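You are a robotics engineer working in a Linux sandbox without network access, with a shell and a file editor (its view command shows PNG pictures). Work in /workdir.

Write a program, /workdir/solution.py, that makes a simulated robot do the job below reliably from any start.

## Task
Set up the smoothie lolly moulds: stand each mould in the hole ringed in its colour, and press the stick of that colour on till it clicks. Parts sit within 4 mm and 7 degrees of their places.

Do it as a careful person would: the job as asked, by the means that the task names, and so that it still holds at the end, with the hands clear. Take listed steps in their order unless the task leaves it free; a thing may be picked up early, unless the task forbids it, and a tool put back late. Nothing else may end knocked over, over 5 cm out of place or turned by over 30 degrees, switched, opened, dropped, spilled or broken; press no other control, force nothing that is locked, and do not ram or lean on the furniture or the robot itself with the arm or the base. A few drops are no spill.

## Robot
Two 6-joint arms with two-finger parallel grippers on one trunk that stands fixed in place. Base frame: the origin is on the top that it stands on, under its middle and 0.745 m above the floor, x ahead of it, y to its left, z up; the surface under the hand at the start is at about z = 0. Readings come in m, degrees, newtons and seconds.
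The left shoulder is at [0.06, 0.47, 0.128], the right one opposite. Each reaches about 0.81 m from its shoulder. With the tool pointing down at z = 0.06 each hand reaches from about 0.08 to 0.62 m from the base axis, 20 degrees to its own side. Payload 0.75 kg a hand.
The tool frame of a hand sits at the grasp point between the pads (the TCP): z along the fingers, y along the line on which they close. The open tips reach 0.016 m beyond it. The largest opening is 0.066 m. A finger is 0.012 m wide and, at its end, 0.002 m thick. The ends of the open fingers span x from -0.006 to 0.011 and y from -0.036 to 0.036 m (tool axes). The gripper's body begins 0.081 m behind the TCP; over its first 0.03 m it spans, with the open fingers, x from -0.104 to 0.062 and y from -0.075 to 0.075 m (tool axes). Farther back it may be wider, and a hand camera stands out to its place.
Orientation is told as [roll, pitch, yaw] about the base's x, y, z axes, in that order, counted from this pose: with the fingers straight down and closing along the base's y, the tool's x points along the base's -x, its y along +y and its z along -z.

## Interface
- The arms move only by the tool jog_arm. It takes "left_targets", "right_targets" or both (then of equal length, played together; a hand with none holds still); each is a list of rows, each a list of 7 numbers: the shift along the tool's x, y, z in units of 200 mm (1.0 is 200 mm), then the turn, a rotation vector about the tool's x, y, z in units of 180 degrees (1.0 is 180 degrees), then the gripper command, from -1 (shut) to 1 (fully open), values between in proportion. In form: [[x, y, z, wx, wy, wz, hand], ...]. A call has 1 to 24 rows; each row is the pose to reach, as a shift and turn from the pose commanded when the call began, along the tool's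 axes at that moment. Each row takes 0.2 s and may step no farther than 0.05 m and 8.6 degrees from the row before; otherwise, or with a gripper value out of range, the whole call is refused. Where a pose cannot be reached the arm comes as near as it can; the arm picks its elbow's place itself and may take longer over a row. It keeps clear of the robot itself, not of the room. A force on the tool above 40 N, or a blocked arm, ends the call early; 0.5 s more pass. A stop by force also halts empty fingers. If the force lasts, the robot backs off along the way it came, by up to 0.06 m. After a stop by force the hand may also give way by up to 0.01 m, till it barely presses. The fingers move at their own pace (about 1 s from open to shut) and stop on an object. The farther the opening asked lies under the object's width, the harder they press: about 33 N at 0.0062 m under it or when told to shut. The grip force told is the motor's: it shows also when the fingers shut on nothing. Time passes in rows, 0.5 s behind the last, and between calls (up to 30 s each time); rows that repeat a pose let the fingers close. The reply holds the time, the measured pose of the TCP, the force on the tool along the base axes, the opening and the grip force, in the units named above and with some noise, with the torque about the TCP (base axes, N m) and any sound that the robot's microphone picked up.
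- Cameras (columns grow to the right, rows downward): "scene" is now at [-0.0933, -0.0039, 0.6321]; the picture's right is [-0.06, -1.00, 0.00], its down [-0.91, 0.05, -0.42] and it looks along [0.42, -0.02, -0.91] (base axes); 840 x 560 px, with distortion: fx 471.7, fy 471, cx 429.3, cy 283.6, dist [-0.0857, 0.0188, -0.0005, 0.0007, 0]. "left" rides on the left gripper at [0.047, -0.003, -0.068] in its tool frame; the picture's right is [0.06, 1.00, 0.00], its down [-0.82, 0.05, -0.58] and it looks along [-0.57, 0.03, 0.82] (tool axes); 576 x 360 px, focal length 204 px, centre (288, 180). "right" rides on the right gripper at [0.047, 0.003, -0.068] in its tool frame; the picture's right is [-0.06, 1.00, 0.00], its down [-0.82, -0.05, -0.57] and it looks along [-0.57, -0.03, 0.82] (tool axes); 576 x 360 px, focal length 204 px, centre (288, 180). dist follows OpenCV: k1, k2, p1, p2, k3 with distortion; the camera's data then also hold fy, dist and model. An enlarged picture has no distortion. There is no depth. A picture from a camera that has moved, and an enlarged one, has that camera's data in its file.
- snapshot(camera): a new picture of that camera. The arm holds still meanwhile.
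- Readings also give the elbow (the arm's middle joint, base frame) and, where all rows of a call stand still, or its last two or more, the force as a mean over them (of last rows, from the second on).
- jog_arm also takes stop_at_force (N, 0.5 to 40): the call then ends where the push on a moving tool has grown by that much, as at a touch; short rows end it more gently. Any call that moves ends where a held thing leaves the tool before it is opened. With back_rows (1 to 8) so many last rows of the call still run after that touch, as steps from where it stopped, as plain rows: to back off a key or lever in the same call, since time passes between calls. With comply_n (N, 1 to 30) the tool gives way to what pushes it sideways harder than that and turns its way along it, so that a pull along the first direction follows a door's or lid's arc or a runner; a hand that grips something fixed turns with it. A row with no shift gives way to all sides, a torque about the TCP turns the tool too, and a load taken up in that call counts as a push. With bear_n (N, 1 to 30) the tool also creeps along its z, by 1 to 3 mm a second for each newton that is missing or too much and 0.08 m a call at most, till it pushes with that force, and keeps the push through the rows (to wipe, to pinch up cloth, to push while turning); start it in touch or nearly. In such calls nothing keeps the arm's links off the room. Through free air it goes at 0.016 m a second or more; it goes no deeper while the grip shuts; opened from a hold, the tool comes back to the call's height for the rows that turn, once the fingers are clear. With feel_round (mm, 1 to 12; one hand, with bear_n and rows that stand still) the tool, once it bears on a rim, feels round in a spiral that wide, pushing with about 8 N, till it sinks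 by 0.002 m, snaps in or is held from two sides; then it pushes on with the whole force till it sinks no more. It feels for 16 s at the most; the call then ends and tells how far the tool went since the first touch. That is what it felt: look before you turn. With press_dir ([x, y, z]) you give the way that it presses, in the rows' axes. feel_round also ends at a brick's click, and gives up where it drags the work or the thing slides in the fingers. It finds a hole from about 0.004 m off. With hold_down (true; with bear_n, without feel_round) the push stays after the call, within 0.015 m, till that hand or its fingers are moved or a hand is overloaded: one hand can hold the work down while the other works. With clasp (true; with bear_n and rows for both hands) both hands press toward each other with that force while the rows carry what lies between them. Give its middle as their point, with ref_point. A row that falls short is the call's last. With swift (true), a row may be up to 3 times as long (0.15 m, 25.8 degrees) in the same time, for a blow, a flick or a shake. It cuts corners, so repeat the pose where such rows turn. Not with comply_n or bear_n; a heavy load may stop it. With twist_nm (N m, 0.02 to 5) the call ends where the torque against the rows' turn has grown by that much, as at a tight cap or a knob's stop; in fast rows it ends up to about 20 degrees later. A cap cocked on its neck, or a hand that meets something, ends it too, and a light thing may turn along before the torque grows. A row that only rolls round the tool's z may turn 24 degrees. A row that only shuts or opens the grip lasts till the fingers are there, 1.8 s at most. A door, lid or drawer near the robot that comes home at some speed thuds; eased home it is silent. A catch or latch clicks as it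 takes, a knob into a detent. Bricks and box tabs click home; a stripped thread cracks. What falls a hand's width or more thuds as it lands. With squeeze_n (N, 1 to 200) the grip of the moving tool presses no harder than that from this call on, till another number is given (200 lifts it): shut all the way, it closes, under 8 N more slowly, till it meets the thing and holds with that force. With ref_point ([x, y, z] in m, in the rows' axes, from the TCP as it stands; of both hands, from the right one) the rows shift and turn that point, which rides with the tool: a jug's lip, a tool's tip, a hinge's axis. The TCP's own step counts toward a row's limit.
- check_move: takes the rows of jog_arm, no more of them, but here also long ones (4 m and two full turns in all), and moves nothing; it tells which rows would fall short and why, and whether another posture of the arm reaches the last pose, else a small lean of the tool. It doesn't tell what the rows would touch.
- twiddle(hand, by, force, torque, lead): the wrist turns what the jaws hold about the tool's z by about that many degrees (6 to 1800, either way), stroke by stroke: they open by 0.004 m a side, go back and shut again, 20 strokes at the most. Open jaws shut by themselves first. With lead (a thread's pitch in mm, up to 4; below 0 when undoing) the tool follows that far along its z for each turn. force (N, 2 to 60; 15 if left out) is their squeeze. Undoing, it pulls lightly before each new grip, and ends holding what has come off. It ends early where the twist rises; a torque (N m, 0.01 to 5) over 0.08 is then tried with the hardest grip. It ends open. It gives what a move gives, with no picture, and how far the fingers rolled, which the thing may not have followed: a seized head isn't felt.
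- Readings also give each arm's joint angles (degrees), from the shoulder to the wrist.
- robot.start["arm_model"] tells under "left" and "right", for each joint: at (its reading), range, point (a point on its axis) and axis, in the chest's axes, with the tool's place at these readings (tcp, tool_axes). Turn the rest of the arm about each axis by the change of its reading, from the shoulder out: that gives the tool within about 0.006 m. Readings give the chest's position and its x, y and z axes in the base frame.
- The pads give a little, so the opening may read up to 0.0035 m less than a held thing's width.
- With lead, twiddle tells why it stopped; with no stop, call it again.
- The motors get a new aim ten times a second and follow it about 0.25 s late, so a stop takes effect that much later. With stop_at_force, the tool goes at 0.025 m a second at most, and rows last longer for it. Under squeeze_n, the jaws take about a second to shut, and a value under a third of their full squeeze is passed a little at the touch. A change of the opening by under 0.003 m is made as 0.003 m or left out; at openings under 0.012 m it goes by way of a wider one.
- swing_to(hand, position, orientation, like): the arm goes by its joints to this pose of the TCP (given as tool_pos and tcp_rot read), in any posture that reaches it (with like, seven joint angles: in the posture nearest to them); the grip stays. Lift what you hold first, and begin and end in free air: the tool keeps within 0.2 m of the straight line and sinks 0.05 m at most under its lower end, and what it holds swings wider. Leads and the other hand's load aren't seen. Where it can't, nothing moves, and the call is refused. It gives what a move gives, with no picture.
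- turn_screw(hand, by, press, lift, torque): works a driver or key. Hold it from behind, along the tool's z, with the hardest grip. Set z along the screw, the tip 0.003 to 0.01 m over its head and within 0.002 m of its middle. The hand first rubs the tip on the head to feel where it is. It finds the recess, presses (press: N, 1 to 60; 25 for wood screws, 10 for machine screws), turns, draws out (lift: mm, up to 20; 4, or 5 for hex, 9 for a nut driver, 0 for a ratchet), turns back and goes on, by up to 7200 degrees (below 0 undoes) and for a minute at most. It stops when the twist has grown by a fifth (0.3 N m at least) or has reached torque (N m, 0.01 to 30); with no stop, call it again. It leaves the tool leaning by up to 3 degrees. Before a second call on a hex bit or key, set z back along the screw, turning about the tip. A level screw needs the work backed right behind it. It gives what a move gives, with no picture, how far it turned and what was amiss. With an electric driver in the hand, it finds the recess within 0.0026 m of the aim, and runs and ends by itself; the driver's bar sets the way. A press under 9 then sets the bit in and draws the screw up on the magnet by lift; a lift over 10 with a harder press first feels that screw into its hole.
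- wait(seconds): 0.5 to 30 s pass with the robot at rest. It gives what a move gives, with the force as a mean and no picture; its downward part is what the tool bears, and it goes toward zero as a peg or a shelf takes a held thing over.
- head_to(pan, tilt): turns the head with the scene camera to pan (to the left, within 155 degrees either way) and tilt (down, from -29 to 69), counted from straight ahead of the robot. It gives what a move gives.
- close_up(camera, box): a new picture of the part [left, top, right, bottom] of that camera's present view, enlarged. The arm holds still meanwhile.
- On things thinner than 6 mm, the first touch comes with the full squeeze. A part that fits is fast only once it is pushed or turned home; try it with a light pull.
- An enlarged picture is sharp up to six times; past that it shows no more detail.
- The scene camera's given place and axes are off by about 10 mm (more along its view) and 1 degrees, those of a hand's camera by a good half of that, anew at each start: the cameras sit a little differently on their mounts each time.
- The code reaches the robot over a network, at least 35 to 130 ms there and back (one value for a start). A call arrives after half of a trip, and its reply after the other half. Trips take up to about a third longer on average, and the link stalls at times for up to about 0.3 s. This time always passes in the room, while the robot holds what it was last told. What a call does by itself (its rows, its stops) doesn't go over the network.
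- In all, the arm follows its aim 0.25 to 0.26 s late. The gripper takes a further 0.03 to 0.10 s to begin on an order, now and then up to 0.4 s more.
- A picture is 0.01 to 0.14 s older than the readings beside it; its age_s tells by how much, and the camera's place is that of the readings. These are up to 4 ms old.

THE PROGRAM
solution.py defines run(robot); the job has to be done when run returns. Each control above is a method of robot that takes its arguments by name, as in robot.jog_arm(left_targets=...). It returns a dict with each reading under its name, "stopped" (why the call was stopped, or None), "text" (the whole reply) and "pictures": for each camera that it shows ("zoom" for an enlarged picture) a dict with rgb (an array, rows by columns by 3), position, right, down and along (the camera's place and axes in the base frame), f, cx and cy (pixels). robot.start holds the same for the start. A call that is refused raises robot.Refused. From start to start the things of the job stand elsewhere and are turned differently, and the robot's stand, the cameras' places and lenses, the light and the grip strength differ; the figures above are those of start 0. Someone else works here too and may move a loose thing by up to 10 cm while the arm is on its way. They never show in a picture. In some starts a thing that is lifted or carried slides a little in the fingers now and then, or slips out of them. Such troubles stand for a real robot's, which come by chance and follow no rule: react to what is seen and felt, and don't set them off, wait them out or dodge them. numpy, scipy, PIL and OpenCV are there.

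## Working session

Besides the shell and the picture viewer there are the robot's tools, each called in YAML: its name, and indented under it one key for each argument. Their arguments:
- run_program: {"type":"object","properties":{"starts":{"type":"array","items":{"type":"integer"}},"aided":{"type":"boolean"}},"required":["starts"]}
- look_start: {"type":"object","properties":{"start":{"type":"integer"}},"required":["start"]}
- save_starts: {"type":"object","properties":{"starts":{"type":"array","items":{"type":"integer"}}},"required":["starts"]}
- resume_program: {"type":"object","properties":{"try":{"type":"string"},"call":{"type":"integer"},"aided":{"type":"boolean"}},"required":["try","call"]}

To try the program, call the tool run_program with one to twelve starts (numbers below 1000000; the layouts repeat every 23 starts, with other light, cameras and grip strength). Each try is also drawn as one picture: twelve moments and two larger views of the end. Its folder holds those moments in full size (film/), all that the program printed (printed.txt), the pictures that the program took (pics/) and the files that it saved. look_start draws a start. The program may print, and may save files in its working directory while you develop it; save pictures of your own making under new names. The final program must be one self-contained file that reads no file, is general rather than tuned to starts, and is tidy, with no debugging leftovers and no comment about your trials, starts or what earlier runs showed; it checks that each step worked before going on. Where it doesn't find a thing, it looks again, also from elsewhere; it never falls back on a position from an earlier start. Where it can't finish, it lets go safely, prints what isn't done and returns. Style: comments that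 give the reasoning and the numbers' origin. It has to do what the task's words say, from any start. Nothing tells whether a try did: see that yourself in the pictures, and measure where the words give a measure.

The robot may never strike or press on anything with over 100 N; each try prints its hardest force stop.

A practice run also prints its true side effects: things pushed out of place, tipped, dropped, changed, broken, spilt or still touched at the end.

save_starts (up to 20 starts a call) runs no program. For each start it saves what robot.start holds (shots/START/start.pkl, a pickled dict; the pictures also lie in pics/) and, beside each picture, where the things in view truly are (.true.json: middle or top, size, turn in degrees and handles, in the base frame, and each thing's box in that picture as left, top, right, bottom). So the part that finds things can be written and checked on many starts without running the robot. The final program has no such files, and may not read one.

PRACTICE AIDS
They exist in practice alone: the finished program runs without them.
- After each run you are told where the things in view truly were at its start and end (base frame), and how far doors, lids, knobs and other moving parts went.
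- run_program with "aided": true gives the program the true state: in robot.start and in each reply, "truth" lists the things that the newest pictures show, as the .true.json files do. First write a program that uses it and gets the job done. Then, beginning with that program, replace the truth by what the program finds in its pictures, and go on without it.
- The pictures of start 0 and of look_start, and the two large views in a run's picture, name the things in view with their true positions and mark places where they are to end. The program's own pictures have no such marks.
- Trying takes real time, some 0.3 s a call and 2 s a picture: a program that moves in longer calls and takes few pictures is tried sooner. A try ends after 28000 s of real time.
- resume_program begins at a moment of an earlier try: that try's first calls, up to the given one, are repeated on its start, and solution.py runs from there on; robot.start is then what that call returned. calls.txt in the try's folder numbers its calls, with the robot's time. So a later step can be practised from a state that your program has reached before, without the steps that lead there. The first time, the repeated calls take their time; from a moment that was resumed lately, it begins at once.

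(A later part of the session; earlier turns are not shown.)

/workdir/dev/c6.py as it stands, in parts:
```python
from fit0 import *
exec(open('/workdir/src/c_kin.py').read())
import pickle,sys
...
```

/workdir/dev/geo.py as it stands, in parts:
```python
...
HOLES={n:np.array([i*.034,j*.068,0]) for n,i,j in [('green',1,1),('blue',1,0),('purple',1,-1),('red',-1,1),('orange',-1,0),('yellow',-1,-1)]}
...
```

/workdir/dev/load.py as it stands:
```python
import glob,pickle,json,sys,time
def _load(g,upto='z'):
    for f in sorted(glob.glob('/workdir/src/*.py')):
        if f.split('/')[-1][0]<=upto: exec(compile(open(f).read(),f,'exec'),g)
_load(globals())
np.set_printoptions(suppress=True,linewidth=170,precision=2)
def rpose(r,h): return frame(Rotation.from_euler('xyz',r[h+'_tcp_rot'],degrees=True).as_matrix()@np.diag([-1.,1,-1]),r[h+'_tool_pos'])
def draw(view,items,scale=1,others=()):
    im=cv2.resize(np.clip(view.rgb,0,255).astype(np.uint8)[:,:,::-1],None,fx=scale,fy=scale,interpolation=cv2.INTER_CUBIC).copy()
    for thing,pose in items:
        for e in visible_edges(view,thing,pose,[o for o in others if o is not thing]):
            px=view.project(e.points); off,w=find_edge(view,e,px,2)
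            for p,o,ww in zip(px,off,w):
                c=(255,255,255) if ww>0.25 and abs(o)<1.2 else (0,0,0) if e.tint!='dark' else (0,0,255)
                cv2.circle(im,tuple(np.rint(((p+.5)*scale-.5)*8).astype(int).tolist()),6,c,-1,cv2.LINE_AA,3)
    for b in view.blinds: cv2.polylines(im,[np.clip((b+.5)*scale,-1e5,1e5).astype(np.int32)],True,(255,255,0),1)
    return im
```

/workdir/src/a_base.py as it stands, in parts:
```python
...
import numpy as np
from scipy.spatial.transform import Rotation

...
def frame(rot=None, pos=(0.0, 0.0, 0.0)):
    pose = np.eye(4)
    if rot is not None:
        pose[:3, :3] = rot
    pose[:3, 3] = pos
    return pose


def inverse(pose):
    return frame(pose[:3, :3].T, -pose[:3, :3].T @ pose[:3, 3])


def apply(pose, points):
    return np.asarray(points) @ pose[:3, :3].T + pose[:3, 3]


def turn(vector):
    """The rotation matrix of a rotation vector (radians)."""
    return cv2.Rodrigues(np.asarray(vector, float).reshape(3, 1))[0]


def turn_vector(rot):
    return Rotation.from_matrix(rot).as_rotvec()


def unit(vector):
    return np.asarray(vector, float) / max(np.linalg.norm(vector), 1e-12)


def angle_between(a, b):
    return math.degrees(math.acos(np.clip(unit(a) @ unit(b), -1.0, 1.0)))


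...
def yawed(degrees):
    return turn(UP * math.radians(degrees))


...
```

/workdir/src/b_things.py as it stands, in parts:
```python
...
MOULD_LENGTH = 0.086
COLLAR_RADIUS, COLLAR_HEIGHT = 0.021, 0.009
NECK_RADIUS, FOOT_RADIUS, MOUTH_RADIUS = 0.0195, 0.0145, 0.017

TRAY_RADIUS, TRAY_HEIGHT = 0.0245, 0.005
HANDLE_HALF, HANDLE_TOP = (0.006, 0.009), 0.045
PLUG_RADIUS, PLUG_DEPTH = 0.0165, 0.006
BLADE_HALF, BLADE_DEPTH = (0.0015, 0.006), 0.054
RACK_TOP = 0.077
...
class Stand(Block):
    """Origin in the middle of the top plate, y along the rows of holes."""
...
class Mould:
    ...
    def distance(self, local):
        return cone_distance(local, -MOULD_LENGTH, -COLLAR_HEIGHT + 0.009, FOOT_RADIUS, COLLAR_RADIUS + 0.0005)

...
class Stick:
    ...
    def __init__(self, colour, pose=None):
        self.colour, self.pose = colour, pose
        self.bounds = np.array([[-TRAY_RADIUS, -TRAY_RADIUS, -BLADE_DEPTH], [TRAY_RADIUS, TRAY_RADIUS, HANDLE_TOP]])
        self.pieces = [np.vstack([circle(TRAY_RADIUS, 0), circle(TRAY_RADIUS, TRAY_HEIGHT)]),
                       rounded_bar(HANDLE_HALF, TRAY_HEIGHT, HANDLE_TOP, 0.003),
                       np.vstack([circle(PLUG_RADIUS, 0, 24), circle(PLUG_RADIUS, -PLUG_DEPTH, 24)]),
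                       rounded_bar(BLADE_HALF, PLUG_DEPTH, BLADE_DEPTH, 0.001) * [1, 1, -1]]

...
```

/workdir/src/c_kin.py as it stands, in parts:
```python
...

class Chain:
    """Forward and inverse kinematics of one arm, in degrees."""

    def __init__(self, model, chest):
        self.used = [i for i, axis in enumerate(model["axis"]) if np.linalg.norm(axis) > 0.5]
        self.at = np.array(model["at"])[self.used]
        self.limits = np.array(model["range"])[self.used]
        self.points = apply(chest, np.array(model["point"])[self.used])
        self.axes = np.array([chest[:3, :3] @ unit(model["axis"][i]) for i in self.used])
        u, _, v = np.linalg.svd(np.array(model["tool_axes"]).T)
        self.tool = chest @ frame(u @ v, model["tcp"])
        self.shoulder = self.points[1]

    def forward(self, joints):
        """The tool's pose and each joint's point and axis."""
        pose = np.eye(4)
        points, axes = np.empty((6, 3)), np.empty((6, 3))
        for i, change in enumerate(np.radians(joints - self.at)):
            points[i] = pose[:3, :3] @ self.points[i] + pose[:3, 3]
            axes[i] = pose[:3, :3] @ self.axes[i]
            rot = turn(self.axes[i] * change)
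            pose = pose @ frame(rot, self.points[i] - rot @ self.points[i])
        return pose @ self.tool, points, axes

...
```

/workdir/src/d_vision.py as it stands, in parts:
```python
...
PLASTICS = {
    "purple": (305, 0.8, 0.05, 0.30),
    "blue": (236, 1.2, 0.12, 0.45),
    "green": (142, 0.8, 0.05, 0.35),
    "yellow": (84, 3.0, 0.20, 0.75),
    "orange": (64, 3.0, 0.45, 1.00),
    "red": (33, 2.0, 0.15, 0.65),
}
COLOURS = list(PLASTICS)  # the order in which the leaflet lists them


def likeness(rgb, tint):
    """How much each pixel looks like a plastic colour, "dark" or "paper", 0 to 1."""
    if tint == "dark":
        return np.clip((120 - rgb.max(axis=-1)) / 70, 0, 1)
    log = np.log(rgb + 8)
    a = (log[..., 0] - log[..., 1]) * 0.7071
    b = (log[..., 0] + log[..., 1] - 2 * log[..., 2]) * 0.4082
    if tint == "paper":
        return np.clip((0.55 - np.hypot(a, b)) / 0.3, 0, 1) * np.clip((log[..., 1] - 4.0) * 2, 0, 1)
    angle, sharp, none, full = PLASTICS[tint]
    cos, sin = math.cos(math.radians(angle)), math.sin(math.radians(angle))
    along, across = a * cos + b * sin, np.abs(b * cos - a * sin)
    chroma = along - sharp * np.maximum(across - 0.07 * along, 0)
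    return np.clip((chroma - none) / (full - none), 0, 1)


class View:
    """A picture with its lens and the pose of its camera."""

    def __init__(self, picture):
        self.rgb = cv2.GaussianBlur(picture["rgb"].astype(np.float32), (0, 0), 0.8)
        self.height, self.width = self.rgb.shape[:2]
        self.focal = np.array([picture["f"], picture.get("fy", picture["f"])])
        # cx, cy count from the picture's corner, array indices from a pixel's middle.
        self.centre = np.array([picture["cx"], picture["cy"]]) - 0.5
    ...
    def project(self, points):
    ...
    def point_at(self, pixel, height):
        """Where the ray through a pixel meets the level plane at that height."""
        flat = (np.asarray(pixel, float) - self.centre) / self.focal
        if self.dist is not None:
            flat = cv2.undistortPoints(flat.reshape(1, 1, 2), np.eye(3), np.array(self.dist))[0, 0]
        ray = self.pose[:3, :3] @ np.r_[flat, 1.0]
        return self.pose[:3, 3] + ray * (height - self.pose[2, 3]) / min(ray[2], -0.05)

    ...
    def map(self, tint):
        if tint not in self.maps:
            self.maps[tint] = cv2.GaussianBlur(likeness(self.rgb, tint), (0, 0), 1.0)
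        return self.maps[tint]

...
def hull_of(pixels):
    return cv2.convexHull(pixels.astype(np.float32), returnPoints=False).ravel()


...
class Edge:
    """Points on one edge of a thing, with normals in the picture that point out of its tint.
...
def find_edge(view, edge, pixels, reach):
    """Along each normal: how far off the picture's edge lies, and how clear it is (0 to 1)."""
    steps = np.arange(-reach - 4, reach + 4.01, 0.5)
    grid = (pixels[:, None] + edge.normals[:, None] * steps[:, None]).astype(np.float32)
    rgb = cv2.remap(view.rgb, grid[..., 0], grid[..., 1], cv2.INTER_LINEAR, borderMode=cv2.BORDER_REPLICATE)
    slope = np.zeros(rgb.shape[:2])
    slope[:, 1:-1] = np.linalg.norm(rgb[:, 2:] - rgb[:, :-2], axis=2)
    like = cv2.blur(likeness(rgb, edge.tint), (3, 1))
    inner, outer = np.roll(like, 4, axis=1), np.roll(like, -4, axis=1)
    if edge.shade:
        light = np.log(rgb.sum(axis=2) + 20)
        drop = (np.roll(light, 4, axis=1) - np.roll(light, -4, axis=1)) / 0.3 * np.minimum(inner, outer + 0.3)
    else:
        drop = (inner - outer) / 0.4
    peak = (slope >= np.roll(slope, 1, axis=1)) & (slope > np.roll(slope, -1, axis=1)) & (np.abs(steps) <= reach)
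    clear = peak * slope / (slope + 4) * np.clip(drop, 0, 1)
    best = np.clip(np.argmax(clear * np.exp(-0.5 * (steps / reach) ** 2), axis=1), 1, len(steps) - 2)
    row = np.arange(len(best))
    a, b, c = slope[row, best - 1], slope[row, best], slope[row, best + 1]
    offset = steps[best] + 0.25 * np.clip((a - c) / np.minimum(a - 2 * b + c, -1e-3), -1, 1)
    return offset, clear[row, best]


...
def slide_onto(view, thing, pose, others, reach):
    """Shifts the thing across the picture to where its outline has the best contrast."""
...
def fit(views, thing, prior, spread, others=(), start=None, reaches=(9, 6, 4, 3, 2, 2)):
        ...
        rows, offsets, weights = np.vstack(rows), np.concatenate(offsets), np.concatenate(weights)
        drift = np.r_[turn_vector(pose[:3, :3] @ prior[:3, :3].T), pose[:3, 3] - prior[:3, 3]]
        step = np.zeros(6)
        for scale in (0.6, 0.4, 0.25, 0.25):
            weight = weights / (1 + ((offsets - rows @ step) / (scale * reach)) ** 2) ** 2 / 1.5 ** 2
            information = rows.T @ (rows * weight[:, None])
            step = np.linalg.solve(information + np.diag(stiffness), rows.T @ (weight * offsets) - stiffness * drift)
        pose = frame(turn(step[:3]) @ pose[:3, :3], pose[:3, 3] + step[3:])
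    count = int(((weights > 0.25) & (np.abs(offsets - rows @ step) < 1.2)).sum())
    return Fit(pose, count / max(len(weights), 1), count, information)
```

View /workdir/dev/t.png

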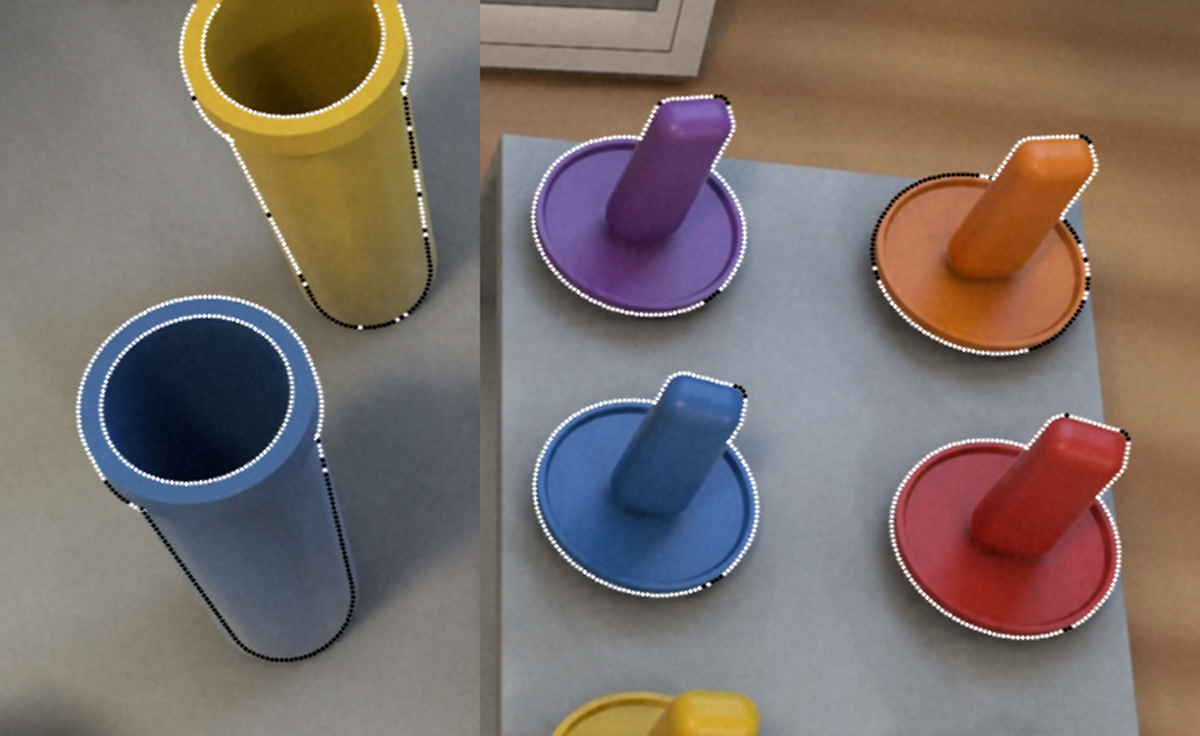

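```bash
cd /workdir; python3 - <<'E'
import re
s=open('src/d_vision.py').read()
a=s.index('def likeness'); b=s.index('class View')
s=s[:a]+'''def tintness(rgb, tint):
    """How far each pixel lies along a plastic's ray, or how "dark" or like "paper" it is."""
    log = np.log(rgb + 8)
    if tint == "dark":
        return 0.4 * (5.2 - log.max(axis=-1))
    a = (log[..., 0] - log[..., 1]) * 0.7071
    b = (log[..., 0] + log[..., 1] - 2 * log[..., 2]) * 0.4082
    if tint == "paper":
        return 0.6 - np.hypot(a, b) - np.maximum(4.6 - log[..., 1], 0)
    angle, sharp = TINTS[tint][:2]
    cos, sin = math.cos(math.radians(angle)), math.sin(math.radians(angle))
    along, across = a * cos + b * sin, np.abs(b * cos - a * sin)
    return along - sharp * np.maximum(across - 0.07 * np.abs(along) - 0.02, 0)


def likeness(value, tint):
    """A tintness as a share from 0 (not that tint) to 1 (surely)."""
    none, full = TINTS[tint][2:]
    return np.clip((value - none) / (full - none), 0, 1)


'''+s[b:]
s=s.replace('''COLOURS = list(PLASTICS)  # the order in which the leaflet lists them
''','''COLOURS = list(PLASTICS)  # the order in which the leaflet lists them
TINTS = dict(PLASTICS, dark=(0, 0, 0.15, 0.4), paper=(0, 0, 0.1, 0.35))
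''').replace('"orange": (64, 3.0, 0.45, 1.00)','"orange": (64, 3.0, 0.55, 1.00)')
s=s.replace("cv2.GaussianBlur(likeness(self.rgb, tint), (0, 0), 1.0)","cv2.GaussianBlur(likeness(tintness(self.rgb, tint), tint), (0, 0), 1.0)")
a=s.index('    grid = (pixels[:, None] + edge'); b=s.index('    peak = (slope')
s=s[:a]+'''    grid = pixels[:, None] + edge.normals[:, None] * steps[:, None]
    along = (edge.normals[:, ::-1] * [1.2, -1.2])[:, None]
    rgb = sum(cv2.remap(view.rgb, (grid + side * along).astype(np.float32), None, cv2.INTER_LINEAR,
                        borderMode=cv2.BORDER_REPLICATE) for side in (-1, 0, 1)) / 3
    slope = np.zeros(rgb.shape[:2])
    slope[:, 1:-1] = np.linalg.norm(rgb[:, 2:] - rgb[:, :-2], axis=2)
    value = cv2.blur(np.clip(tintness(rgb, edge.tint), -0.2, TINTS[edge.tint][3] + 0.1), (3, 1))
    inner, outer = np.roll(value, 5, axis=1), np.roll(value, -5, axis=1)
    if edge.shade:
        light = np.log(rgb.sum(axis=2) + 20)
        drop = np.clip((np.roll(light, 4, axis=1) - np.roll(light, -4, axis=1)) / 0.25, 0, 1) * np.clip(outer / 0.1, 0, 1)
    else:
        # Glossy sides mirror the grey board and keep little of their colour, so a small drop counts.
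        drop = np.clip((inner - outer) / 0.15, 0, 1) * (1 - 0.5 * likeness(outer, edge.tint))
    drop *= np.clip(inner / 0.1, 0, 1) * (0.65 + 0.35 * likeness(inner, edge.tint))
'''+s[b:]
s=s.replace("slope / (slope + 4) * np.clip(drop, 0, 1)","slope / (slope + 3) * drop").replace("(weights > 0.25)","(weights > 0.2)")
open('src/d_vision.py','w').write(s)

s=open('src/b_things.py').read()
s=s.replace("COLLAR_RADIUS, COLLAR_HEIGHT = 0.021, 0.009","COLLAR_RADIUS, COLLAR_HEIGHT = 0.021, 0.008").replace("0.0195, 0.0145, 0.017","0.019, 0.0135, 0.017")
s=s.replace("0.0245, 0.005","0.0245, 0.0035").replace("(0.006, 0.009), 0.045","(0.0055, 0.0085), 0.045").replace("0.0165, 0.006","0.0165, 0.0067").replace("(0.0015, 0.006), 0.054","(0.0015, 0.006), 0.061").replace("HANDLE_TOP, 0.003)","HANDLE_TOP, 0.0035)")
s=s.replace("-COLLAR_HEIGHT + 0.009, FOOT_RADIUS, COLLAR_RADIUS + 0.0005","0, FOOT_RADIUS, COLLAR_RADIUS + 0.0005")
s+='''

class Fingers:
    """The open fingertips as the hand's camera sees them, in the tool's frame."""

    def __init__(self, opening):
        # Per finger: the flank's ridge, the end of the tip, and the far edge of the gripping face.
        near, far = np.array([0.0077, opening / 2, 0.0163]), np.array([-0.0021, opening / 2, 0.0163])
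        ridge, face = np.array([0.205, 0.424, -1]), np.array([-0.356, 0.097, -1])
        corner = near + [0, 0.002, 0]
        lines = [np.linspace(corner + 0.002 * ridge, corner + 0.028 * ridge, 24),
                 np.linspace(0.85 * near + 0.15 * far, 0.15 * near + 0.85 * far, 8),
                 np.linspace(far + 0.002 * face, far + 0.04 * face, 24)]
        body = np.array([near, far, corner, corner + 0.065 * ridge, far + 0.07 * face,
                         corner + 0.065 * ridge + [-0.03, 0.05, 0]])
        self.lines = lines + [line * [1, -1, 1] for line in lines]
        self.bodies = [body, body * [1, -1, 1]]

    def edges(self, view, pose):
        normals = []
        for line, side in zip(self.lines, (1, -1, -1, -1, 1, 1)):
            ends = view.project(apply(pose, line[[0, -1]]))
            normals.append(np.tile(unit(ends[1] - ends[0])[::-1] * [side, -side], (len(line), 1)))
        return [Edge(apply(pose, np.vstack(self.lines)), np.vstack(normals), "dark")]
'''
open('src/b_things.py','w').write(s)

s=open('src/c_kin.py').read()
a=s.index('    def forward')
s=s[:a].replace("class Chain:",'''def angle_about(axis, a, b):
    """The turn about the axis, in degrees, that takes a to the side of b."""
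    sine = (axis[0] * (a[1] * b[2] - a[2] * b[1]) + axis[1] * (a[2] * b[0] - a[0] * b[2])
            + axis[2] * (a[0] * b[1] - a[1] * b[0]))
    return math.degrees(math.atan2(sine, a @ b - (a @ axis) * (b @ axis)))


class Chain:''').replace("        self.shoulder = self.points[1]\n","")+'''    def turned(self, joint, degrees):
        return turn(self.axes[joint] * math.radians(degrees))

    def forward(self, joints):
        """The tool's pose, and each joint's point and axis."""
        pose = np.eye(4)
        points, axes = np.empty((6, 3)), np.empty((6, 3))
        for i, change in enumerate(joints - self.at):
            points[i], axes[i] = apply(pose, self.points[i]), pose[:3, :3] @ self.axes[i]
            rot = self.turned(i, change)
            pose = pose @ frame(rot, self.points[i] - rot @ self.points[i])
        return pose @ self.tool, points, axes

    def pose(self, joints):
        return self.forward(joints)[0]

    def solve(self, target, near):
        """The elbow-up joints for a pose, with the wrist nearest to the given one; None if out of reach.

        The last three axes meet in the wrist, so its place fixes the first three joints.
        """
        shoulder, elbow, wrist = self.points[[1, 2, 4]]
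        motion = target @ inverse(self.tool)
        goal = apply(motion, wrist) - shoulder
        upper, fore = elbow - shoulder, wrist - elbow
        cosine = (goal @ goal - upper @ upper - fore @ fore) / (2 * math.sqrt((upper @ upper) * (fore @ fore)))
        if abs(cosine) >= 1:
            return None
        bend = angle_about(self.axes[2], upper, fore)
        waist = angle_about(self.axes[0], wrist - shoulder, goal)
        fold = math.copysign(math.degrees(math.acos(cosine)), bend) - bend
        first, third = self.turned(0, waist), self.turned(2, fold)
        lift = angle_about(self.axes[1], upper + third @ fore, first.T @ goal)
        rest = (first @ self.turned(1, lift) @ third).T @ motion[:3, :3]
        roll_axis, pitch_axis, spin_axis = self.axes[3:]
        pointing = rest @ spin_axis
        options = []
        for sign in (1, -1):
            pitch = sign * angle_between(roll_axis, pointing) - angle_about(pitch_axis, roll_axis, spin_axis)
            fifth = self.turned(4, pitch)
            roll = angle_about(roll_axis, fifth @ spin_axis, pointing)
            spin = angle_about(spin_axis, pitch_axis, (self.turned(3, roll) @ fifth).T @ rest @ pitch_axis)
            joints = (self.at + [waist, lift, fold, roll, pitch, spin] + 180) % 360 - 180
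            options.append(joints)
        return min(options, key=lambda joints: np.abs(joints - near)[3:].sum())
'''
open('src/c_kin.py','w').write(s)
E
sed -i 's/ww>0.25/ww>0.2/' dev/load.py
cat > src/e_arm.py <<'E'


# --------------------------------------------------------------------------
# Moving an arm whose joints stick and whose readings are off.
# --------------------------------------------------------------------------

POINTING_DOWN = np.diag([-1.0, 1.0, -1.0])
FULL_OPENING = 0.066
SHUT = 0.0


class Setback(Exception):
    """A step did not go as planned; the job goes on from a fresh look."""


def aimed(heading, lean=0.0):
    """A tool that points down, camera behind, leaning its fingers forward along the heading."""
    return yawed(heading) @ turn([0, -math.radians(lean), 0]) @ POINTING_DOWN


def small_motion(values):
    """A pose from three degrees and three millimetres."""
    return frame(turn(np.radians(values[:3])), np.asarray(values[3:]) / 1000)


class Link:
    """The robot, and its newest readings."""

    def __init__(self, robot):
        self.robot, self.reading = robot, robot.start

    def call(self, name, **arguments):
        try:
            reply = getattr(self.robot, name)(**arguments)
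        except self.robot.Refused as refusal:
            raise Setback(f"{name} was refused: {refusal}")
        if "left_tool_pos" in reply:
            self.reading = reply
        return reply

    def picture(self, camera, box=None):
        if box is None:
            return View(self.call("snapshot", camera=camera)["pictures"][camera])
        return View(self.call("close_up", camera=camera, box=[int(v) for v in box])["pictures"]["zoom"])


class Arm:
    """One arm. Poses given to it and told by it are true ones, once it is calibrated."""

    def __init__(self, link, side):
        start = link.robot.start
        self.link, self.side = link, side
        self.chain = Chain(start["arm_model"][side], frame(np.array(start["chest axes"]).T, start["chest position"]))
        self.shoulder = self.chain.points[1]
        self.told_mount = inverse(self.told_pose()) @ View(start["pictures"][side]).told
        self.mount = self.told_mount
        self.set_errors(np.zeros(18))
        self.lag = np.zeros(6)  # how far each joint's aim lies beyond the joint
        self.aim_opening = self.opening
        self.held, self.hold = None, None  # the thing in the fingers and its pose in the tool's frame

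    def set_errors(self, errors):
        """Six joint zeros, then how the arm's foot and how its hand sit off their told places."""
        self.errors, self.zeros = errors, errors[:6]
        self.foot = frame(None, self.shoulder) @ small_motion(errors[6:12]) @ frame(None, -self.shoulder)
        self.tip = small_motion(errors[12:])

    def told_pose(self):
        reading = self.link.reading
        rot = Rotation.from_euler("xyz", reading[self.side + "_tcp_rot"], degrees=True).as_matrix()
        return frame(rot @ POINTING_DOWN, reading[self.side + "_tool_pos"])

    @property
    def joints(self):
        """The joint readings, refined by the tool's pose, which is told more finely."""
        told = np.array(self.link.reading[self.side + "_joint angles"])[self.chain.used]
        fine = self.chain.solve(self.told_pose(), told)
        return fine if fine is not None and np.abs(fine - told).max() < 1.0 else told

    @property
    def opening(self):
        return self.link.reading[self.side + "_width"]

    @property
    def pose(self):
        return self.pose_at(self.joints)

    def pose_at(self, joints):
        return self.foot @ self.chain.pose(joints + self.zeros) @ self.tip

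    def solve(self, pose, near):
        """Joints for a pose, 3 degrees inside their ranges and with the elbow not stretched; or None."""
        joints = self.chain.solve(inverse(self.foot) @ pose @ inverse(self.tip), near)
        if joints is None:
            return None
        joints = joints - self.zeros
        limits = self.chain.limits
        inside = (joints > limits[:, 0] + 3).all() and (joints < limits[:, 1] - 3).all()
        return joints if inside and joints[2] > limits[2, 0] + 24 else None

    def look(self):
        """A picture from the hand, with the camera where it truly is and the fingers masked."""
        view = self.link.picture(self.side)
        pose = self.pose
        view.pose = pose @ self.mount
        for body in Fingers(self.opening).bodies:
            pixels = view.project(apply(pose, body))
            view.blinds.append(pixels[hull_of(pixels)])
        return view

    def slack(self, joints):
        """How far each joint's aim must lead before friction lets go, in degrees.

        Four fifths of what slow back-and-forth moves measure, so that corrections
        never overshoot. The shoulder's friction grows with the arm's reach.
        """
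        wrist = self.chain.forward(joints)[1][4] - self.shoulder
        return np.array([0.10, 0.1 + 1.3 * math.hypot(wrist[0], wrist[1]), 0.28, 0.08, 0.13, 0.08])

    def jog(self, poses, base, **options):
        """One call: told poses as rows that count from the pose now commanded."""
        grip = float(np.clip(2 * self.aim_opening / FULL_OPENING - 1, -1, 1))
        steps = [inverse(base) @ pose for pose in poses]
        rows = [np.r_[step[:3, 3] / 0.2, turn_vector(step[:3, :3]) / math.pi, grip].tolist() for step in steps]
        return self.link.call("jog_arm", **{self.side + "_targets": rows}, **options)

    def follow(self, path, **options):
        """Goes through a list of joint postures, leading each moving joint by its friction."""
        for first in range(0, len(path), 22):
            start, lead = self.joints, self.lag
            before, aims = start, []
            for joints in path[first:first + 22]:
                change = joints - before
                lead = np.where(np.abs(change) > 0.02, np.sign(change) * self.slack(joints), lead)
                aims.append(joints + lead)
                before = joints
            poses = [self.chain.pose(aim) for aim in aims]
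            reply = self.jog(poses + poses[-1:], self.chain.pose(start + self.lag), **options)
            now = self.joints
            slack = self.slack(now)
            pulled = (now - start) * np.sign(lead) > 0.15
            self.lag = np.where(pulled, lead, np.clip(aims[-1] - now, -slack, slack))
            if reply["stopped"]:
                self.lag = np.zeros(6)
                raise Setback(f"the {self.side} arm was stopped: {reply['stopped']}")
            if np.linalg.norm(self.chain.pose(now)[:3, 3] - self.chain.pose(before)[:3, 3]) > 0.035:
                raise Setback(f"the {self.side} arm fell short of its aim")
        return reply

    def line(self, start, joints, end, step):
        """Joint postures along a straight line between two poses, or None."""
        shift, spin = end[:3, 3] - start[:3, 3], turn_vector(end[:3, :3] @ start[:3, :3].T)
        count = int(max(np.linalg.norm(shift) / step, math.degrees(np.linalg.norm(spin)) / 5)) + 1
        path = []
        for share in np.arange(1, count + 1) / count:
            after = self.solve(frame(turn(spin * share) @ start[:3, :3], start[:3, 3] + shift * share), joints)
            if after is None or np.abs(after - joints).max() > 30:
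                return None
            path.append(after)
            joints = after
        return path

    def glide(self, pose, step=0.015, **options):
        path = self.line(self.pose, self.joints, pose, step)
        if path is None:
            raise Setback(f"the {self.side} arm cannot reach that way")
        return self.follow(path, **options)

    def settle(self, pose, point=(0, 0, 0), level=0.0006, height=0.0015, rounds=5):
        """Creeps up on a pose till the given point of the tool is that near its place."""
        for _ in range(rounds):
            joints, now = self.joints, self.pose
            miss = apply(pose, point) - apply(now, point)
            spin = turn_vector(pose[:3, :3] @ now[:3, :3].T)
            if math.hypot(miss[0], miss[1]) < level and abs(miss[2]) < height and np.linalg.norm(spin) < 0.02:
                break
            _, points, axes = self.chain.forward(joints)
            weights = 1 / np.r_[level, level, height, 0.015, 0.015, 0.015]
            jacobian = np.r_[np.cross(axes, apply(now, point) - points).T, axes.T] * math.radians(1) * weights[:, None]
            wanted = np.r_[miss, spin] * weights
            # A joint that has to turn back through its friction lands less surely, so it is
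            # left out of a small correction if the others can make up for it.
            step = np.linalg.solve(jacobian.T @ jacobian + 0.05 * np.eye(6), jacobian.T @ wanted)
            cost = 0.3 + 8 * np.abs(np.sign(step) * self.slack(joints) - self.lag) ** 2 / (0.05 + step ** 2)
            if np.linalg.norm(miss) < 0.005:
                step = np.linalg.solve(jacobian.T @ jacobian + np.diag(cost), jacobian.T @ wanted)
            step[np.abs(step) < 0.03] = 0
            count = int(max(np.linalg.norm(miss) / 0.015, np.abs(step).max() / 3)) + 1
            self.follow([joints + step * (i + 1) / count for i in range(count)])
        return apply(pose, point) - apply(self.pose, point)

    def grip(self, opening, rows=3, **options):
        self.aim_opening = opening
        return self.jog([np.eye(4)] * rows, np.eye(4), **options)

    def calibrate(self, sightings):
        """Fits the errors to (joints, true camera pose, information about it, its centre) sightings.

        Priors: joint zeros 3 degrees (the readings are off by 2 to 6), the foot as
        much as the scene camera that fixed the world's frame, the hand very little.
        """
        spread = np.r_[[3.0] * 6, [0.7] * 3, [8.0] * 3, [0.4] * 3, [1.0] * 3]

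        def misses(errors):
            self.set_errors(errors)
            parts = [errors / spread]
            for joints, camera, weight, centre in sightings:
                off = self.pose_at(joints) @ self.mount @ inverse(camera)
                parts.append(weight @ np.r_[turn_vector(off[:3, :3]), apply(off, centre) - centre])
            return np.concatenate(parts)

        result = least_squares(misses, self.errors, loss="soft_l1", f_scale=2.0, diff_step=None, x_scale=spread)
        return np.abs(misses(result.x)[18:]).reshape(-1, 6).max(axis=1)
E
sed -i 's/^from scipy.spatial.transform import Rotation/from scipy.optimize import least_squares\nfrom scipy.spatial.transform import Rotation/' src/a_base.py
sed -i 's/, diff_step=None//' src/e_arm.py
cat > dev/c12.py <<'E'
from load import *
d=pickle.load(open('shots/11/start.pkl','rb'))
rng=np.random.default_rng(0)
for h in ('left','right'):
    ch=Chain(d['arm_model'][h],frame(None,d['chest position'])); E=[];t=time.time()
    for i in range(500):
        q=rng.uniform([-100,-60,30,-170,-100,-170],[150,60,150,170,120,170]); T=ch.pose(q); s=ch.solve(T,q)
        w=ch.forward(q)[1][4]-ch.points[1]; 
        if abs(s[0]-q[0])<90: E.append([np.abs(s-q).max(),np.abs(ch.pose(s)-T)[:3,3].max()*1000])
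    print(len(E),np.percentile(E,[50,90,100],axis=0),(time.time()-t)/500)
    for el in (2,11,20,26,35,50): print(el,round(np.linalg.norm(ch.forward(np.array([0,0,el,0,0,0]))[1][4]-ch.points[1]),4),end='; ')
cv2.imwrite('dev/t.png',d['pictures']['left']['rgb'][:,:,::-1])
print([(t['name'],t['centre'],t.get('size')) for t in json.load(open('shots/11/pics/000_left.true.json'))['things']])
N=set()
for f in glob.glob('shots/*/pics/*.true.json'):
    for t in json.load(open(f))['things']:
        if 'lolly' not in t['name']: N.add((t['name'],tuple(np.round(t['centre'],1))))
print(sorted(n for n in N if 'towel' not in n[0] and 'board' not in n[0]))
E
python3 dev/c12.py
```

```text
450 [[ 0.04  0.14]
 [ 0.13  0.22]
 [16.51  0.29]] 0.00041691207885742186
2 0.6039; 11 0.6059; 20 0.6041; 26 0.6009; 35 0.5929; 50 0.5715; 445 [[0.01 0.04]
 [0.05 0.07]
 [1.01 0.09]] 0.00040798187255859376
2 0.6039; 11 0.6059; 20 0.6041; 26 0.6009; 35 0.5929; 50 0.5716; [('red lolly mould', [0.383, -0.113, 0.055], [0.042, 0.042, 0.086]), ('orange lolly mould', [0.124, 0.108, 0.043], [0.042, 0.042, 0.086]), ('yellow lolly mould', [0.311, 0.072, 0.055], [0.042, 0.042, 0.086]), ('green lolly mould', [0.415, 0.176, 0.055], [0.042, 0.042, 0.086]), ('blue lolly mould', [0.199, 0.046, 0.055], [0.042, 0.042, 0.086]), ('purple lolly mould', [0.331, 0.174, 0.055], [0.042, 0.042, 0.086]), ('red lolly stick', [0.296, -0.385, 0.076], [0.049, 0.049, 0.106]), ('orange lolly stick', [0.371, -0.385, 0.076], [0.049, 0.049, 0.106]), ('yellow lolly stick', [0.221, -0.305, 0.076], [0.049, 0.049, 0.106]), ('green lolly stick', [0.221, -0.385, 0.076], [0.049, 0.049, 0.106]), ('blue lolly stick', [0.296, -0.305, 0.076], [0.049, 0.049, 0.106]), ('purple lolly stick', [0.371, -0.305, 0.076], [0.049, 0.049, 0.106]), ('lolly stand',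 [0.276, -0.13, 0.037], [0.212, 0.14, 0.05]), ('grey drying board', [0.296, -0.13, 0.039], [0.62, 0.26, 0.077])]
[]
```

```bash
cd /workdir; cat > dev/c13.py <<'E'
from geo import *
# leaflet corners and rack corners from enlarged scene pictures
L=pickle.load(open('runs/003_start2/log.pkl','rb'))
pics=[list(r['pictures'].values())[0] for n,r in L if r.get('pictures')]
st=Stand(frame(None,[.226,.02,.062]),HOLES); V=[View(p) for p in pics]
f=fit([V[2]],st,st.pose,(5,5,.03,.03),start=slide_onto(V[2],st,st.pose,(),50)[0],reaches=(20,14,9,6,4,3,2,2)); E=st.pose@inverse(f.pose)
for v in V[:6]: v.pose=E@v.told
v=V[5]; Lf=frame(yawed(4),[0.516,0.018,0])
for px in ((62,3),(808,33)): print('top',apply(inverse(Lf),v.point_at(px,0.265))*1000)
for px in ((683,542),): print('bot',apply(inverse(Lf),v.point_at(px,0.004))*1000)
print('rack',V[0].point_at(np.array([383,150])*1.2,.077)*1000,V[0].point_at(np.array([687,186])*1.2,.077)*1000,V[1].point_at(np.array([136,157])*1.2,.077)*1000)
print('board',V[0].point_at(np.array([678,280])*1.2,.012)*1000,V[3].point_at(np.array([241,392])*1.2,.012)*1000)
E
python3 dev/c13.py
```

```text
top [ 51.25 210.42 265.  ]
top [  54.44 -209.13  265.  ]
bot [ -93.72 -210.86    4.  ]
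rack [ 140.17 -125.21   77.  ] [ 140.69 -264.36   77.  ] [ 349.8 -124.9   77. ]
board [ 117.42 -288.53   12.  ] [116.83 327.44  12.  ]
```

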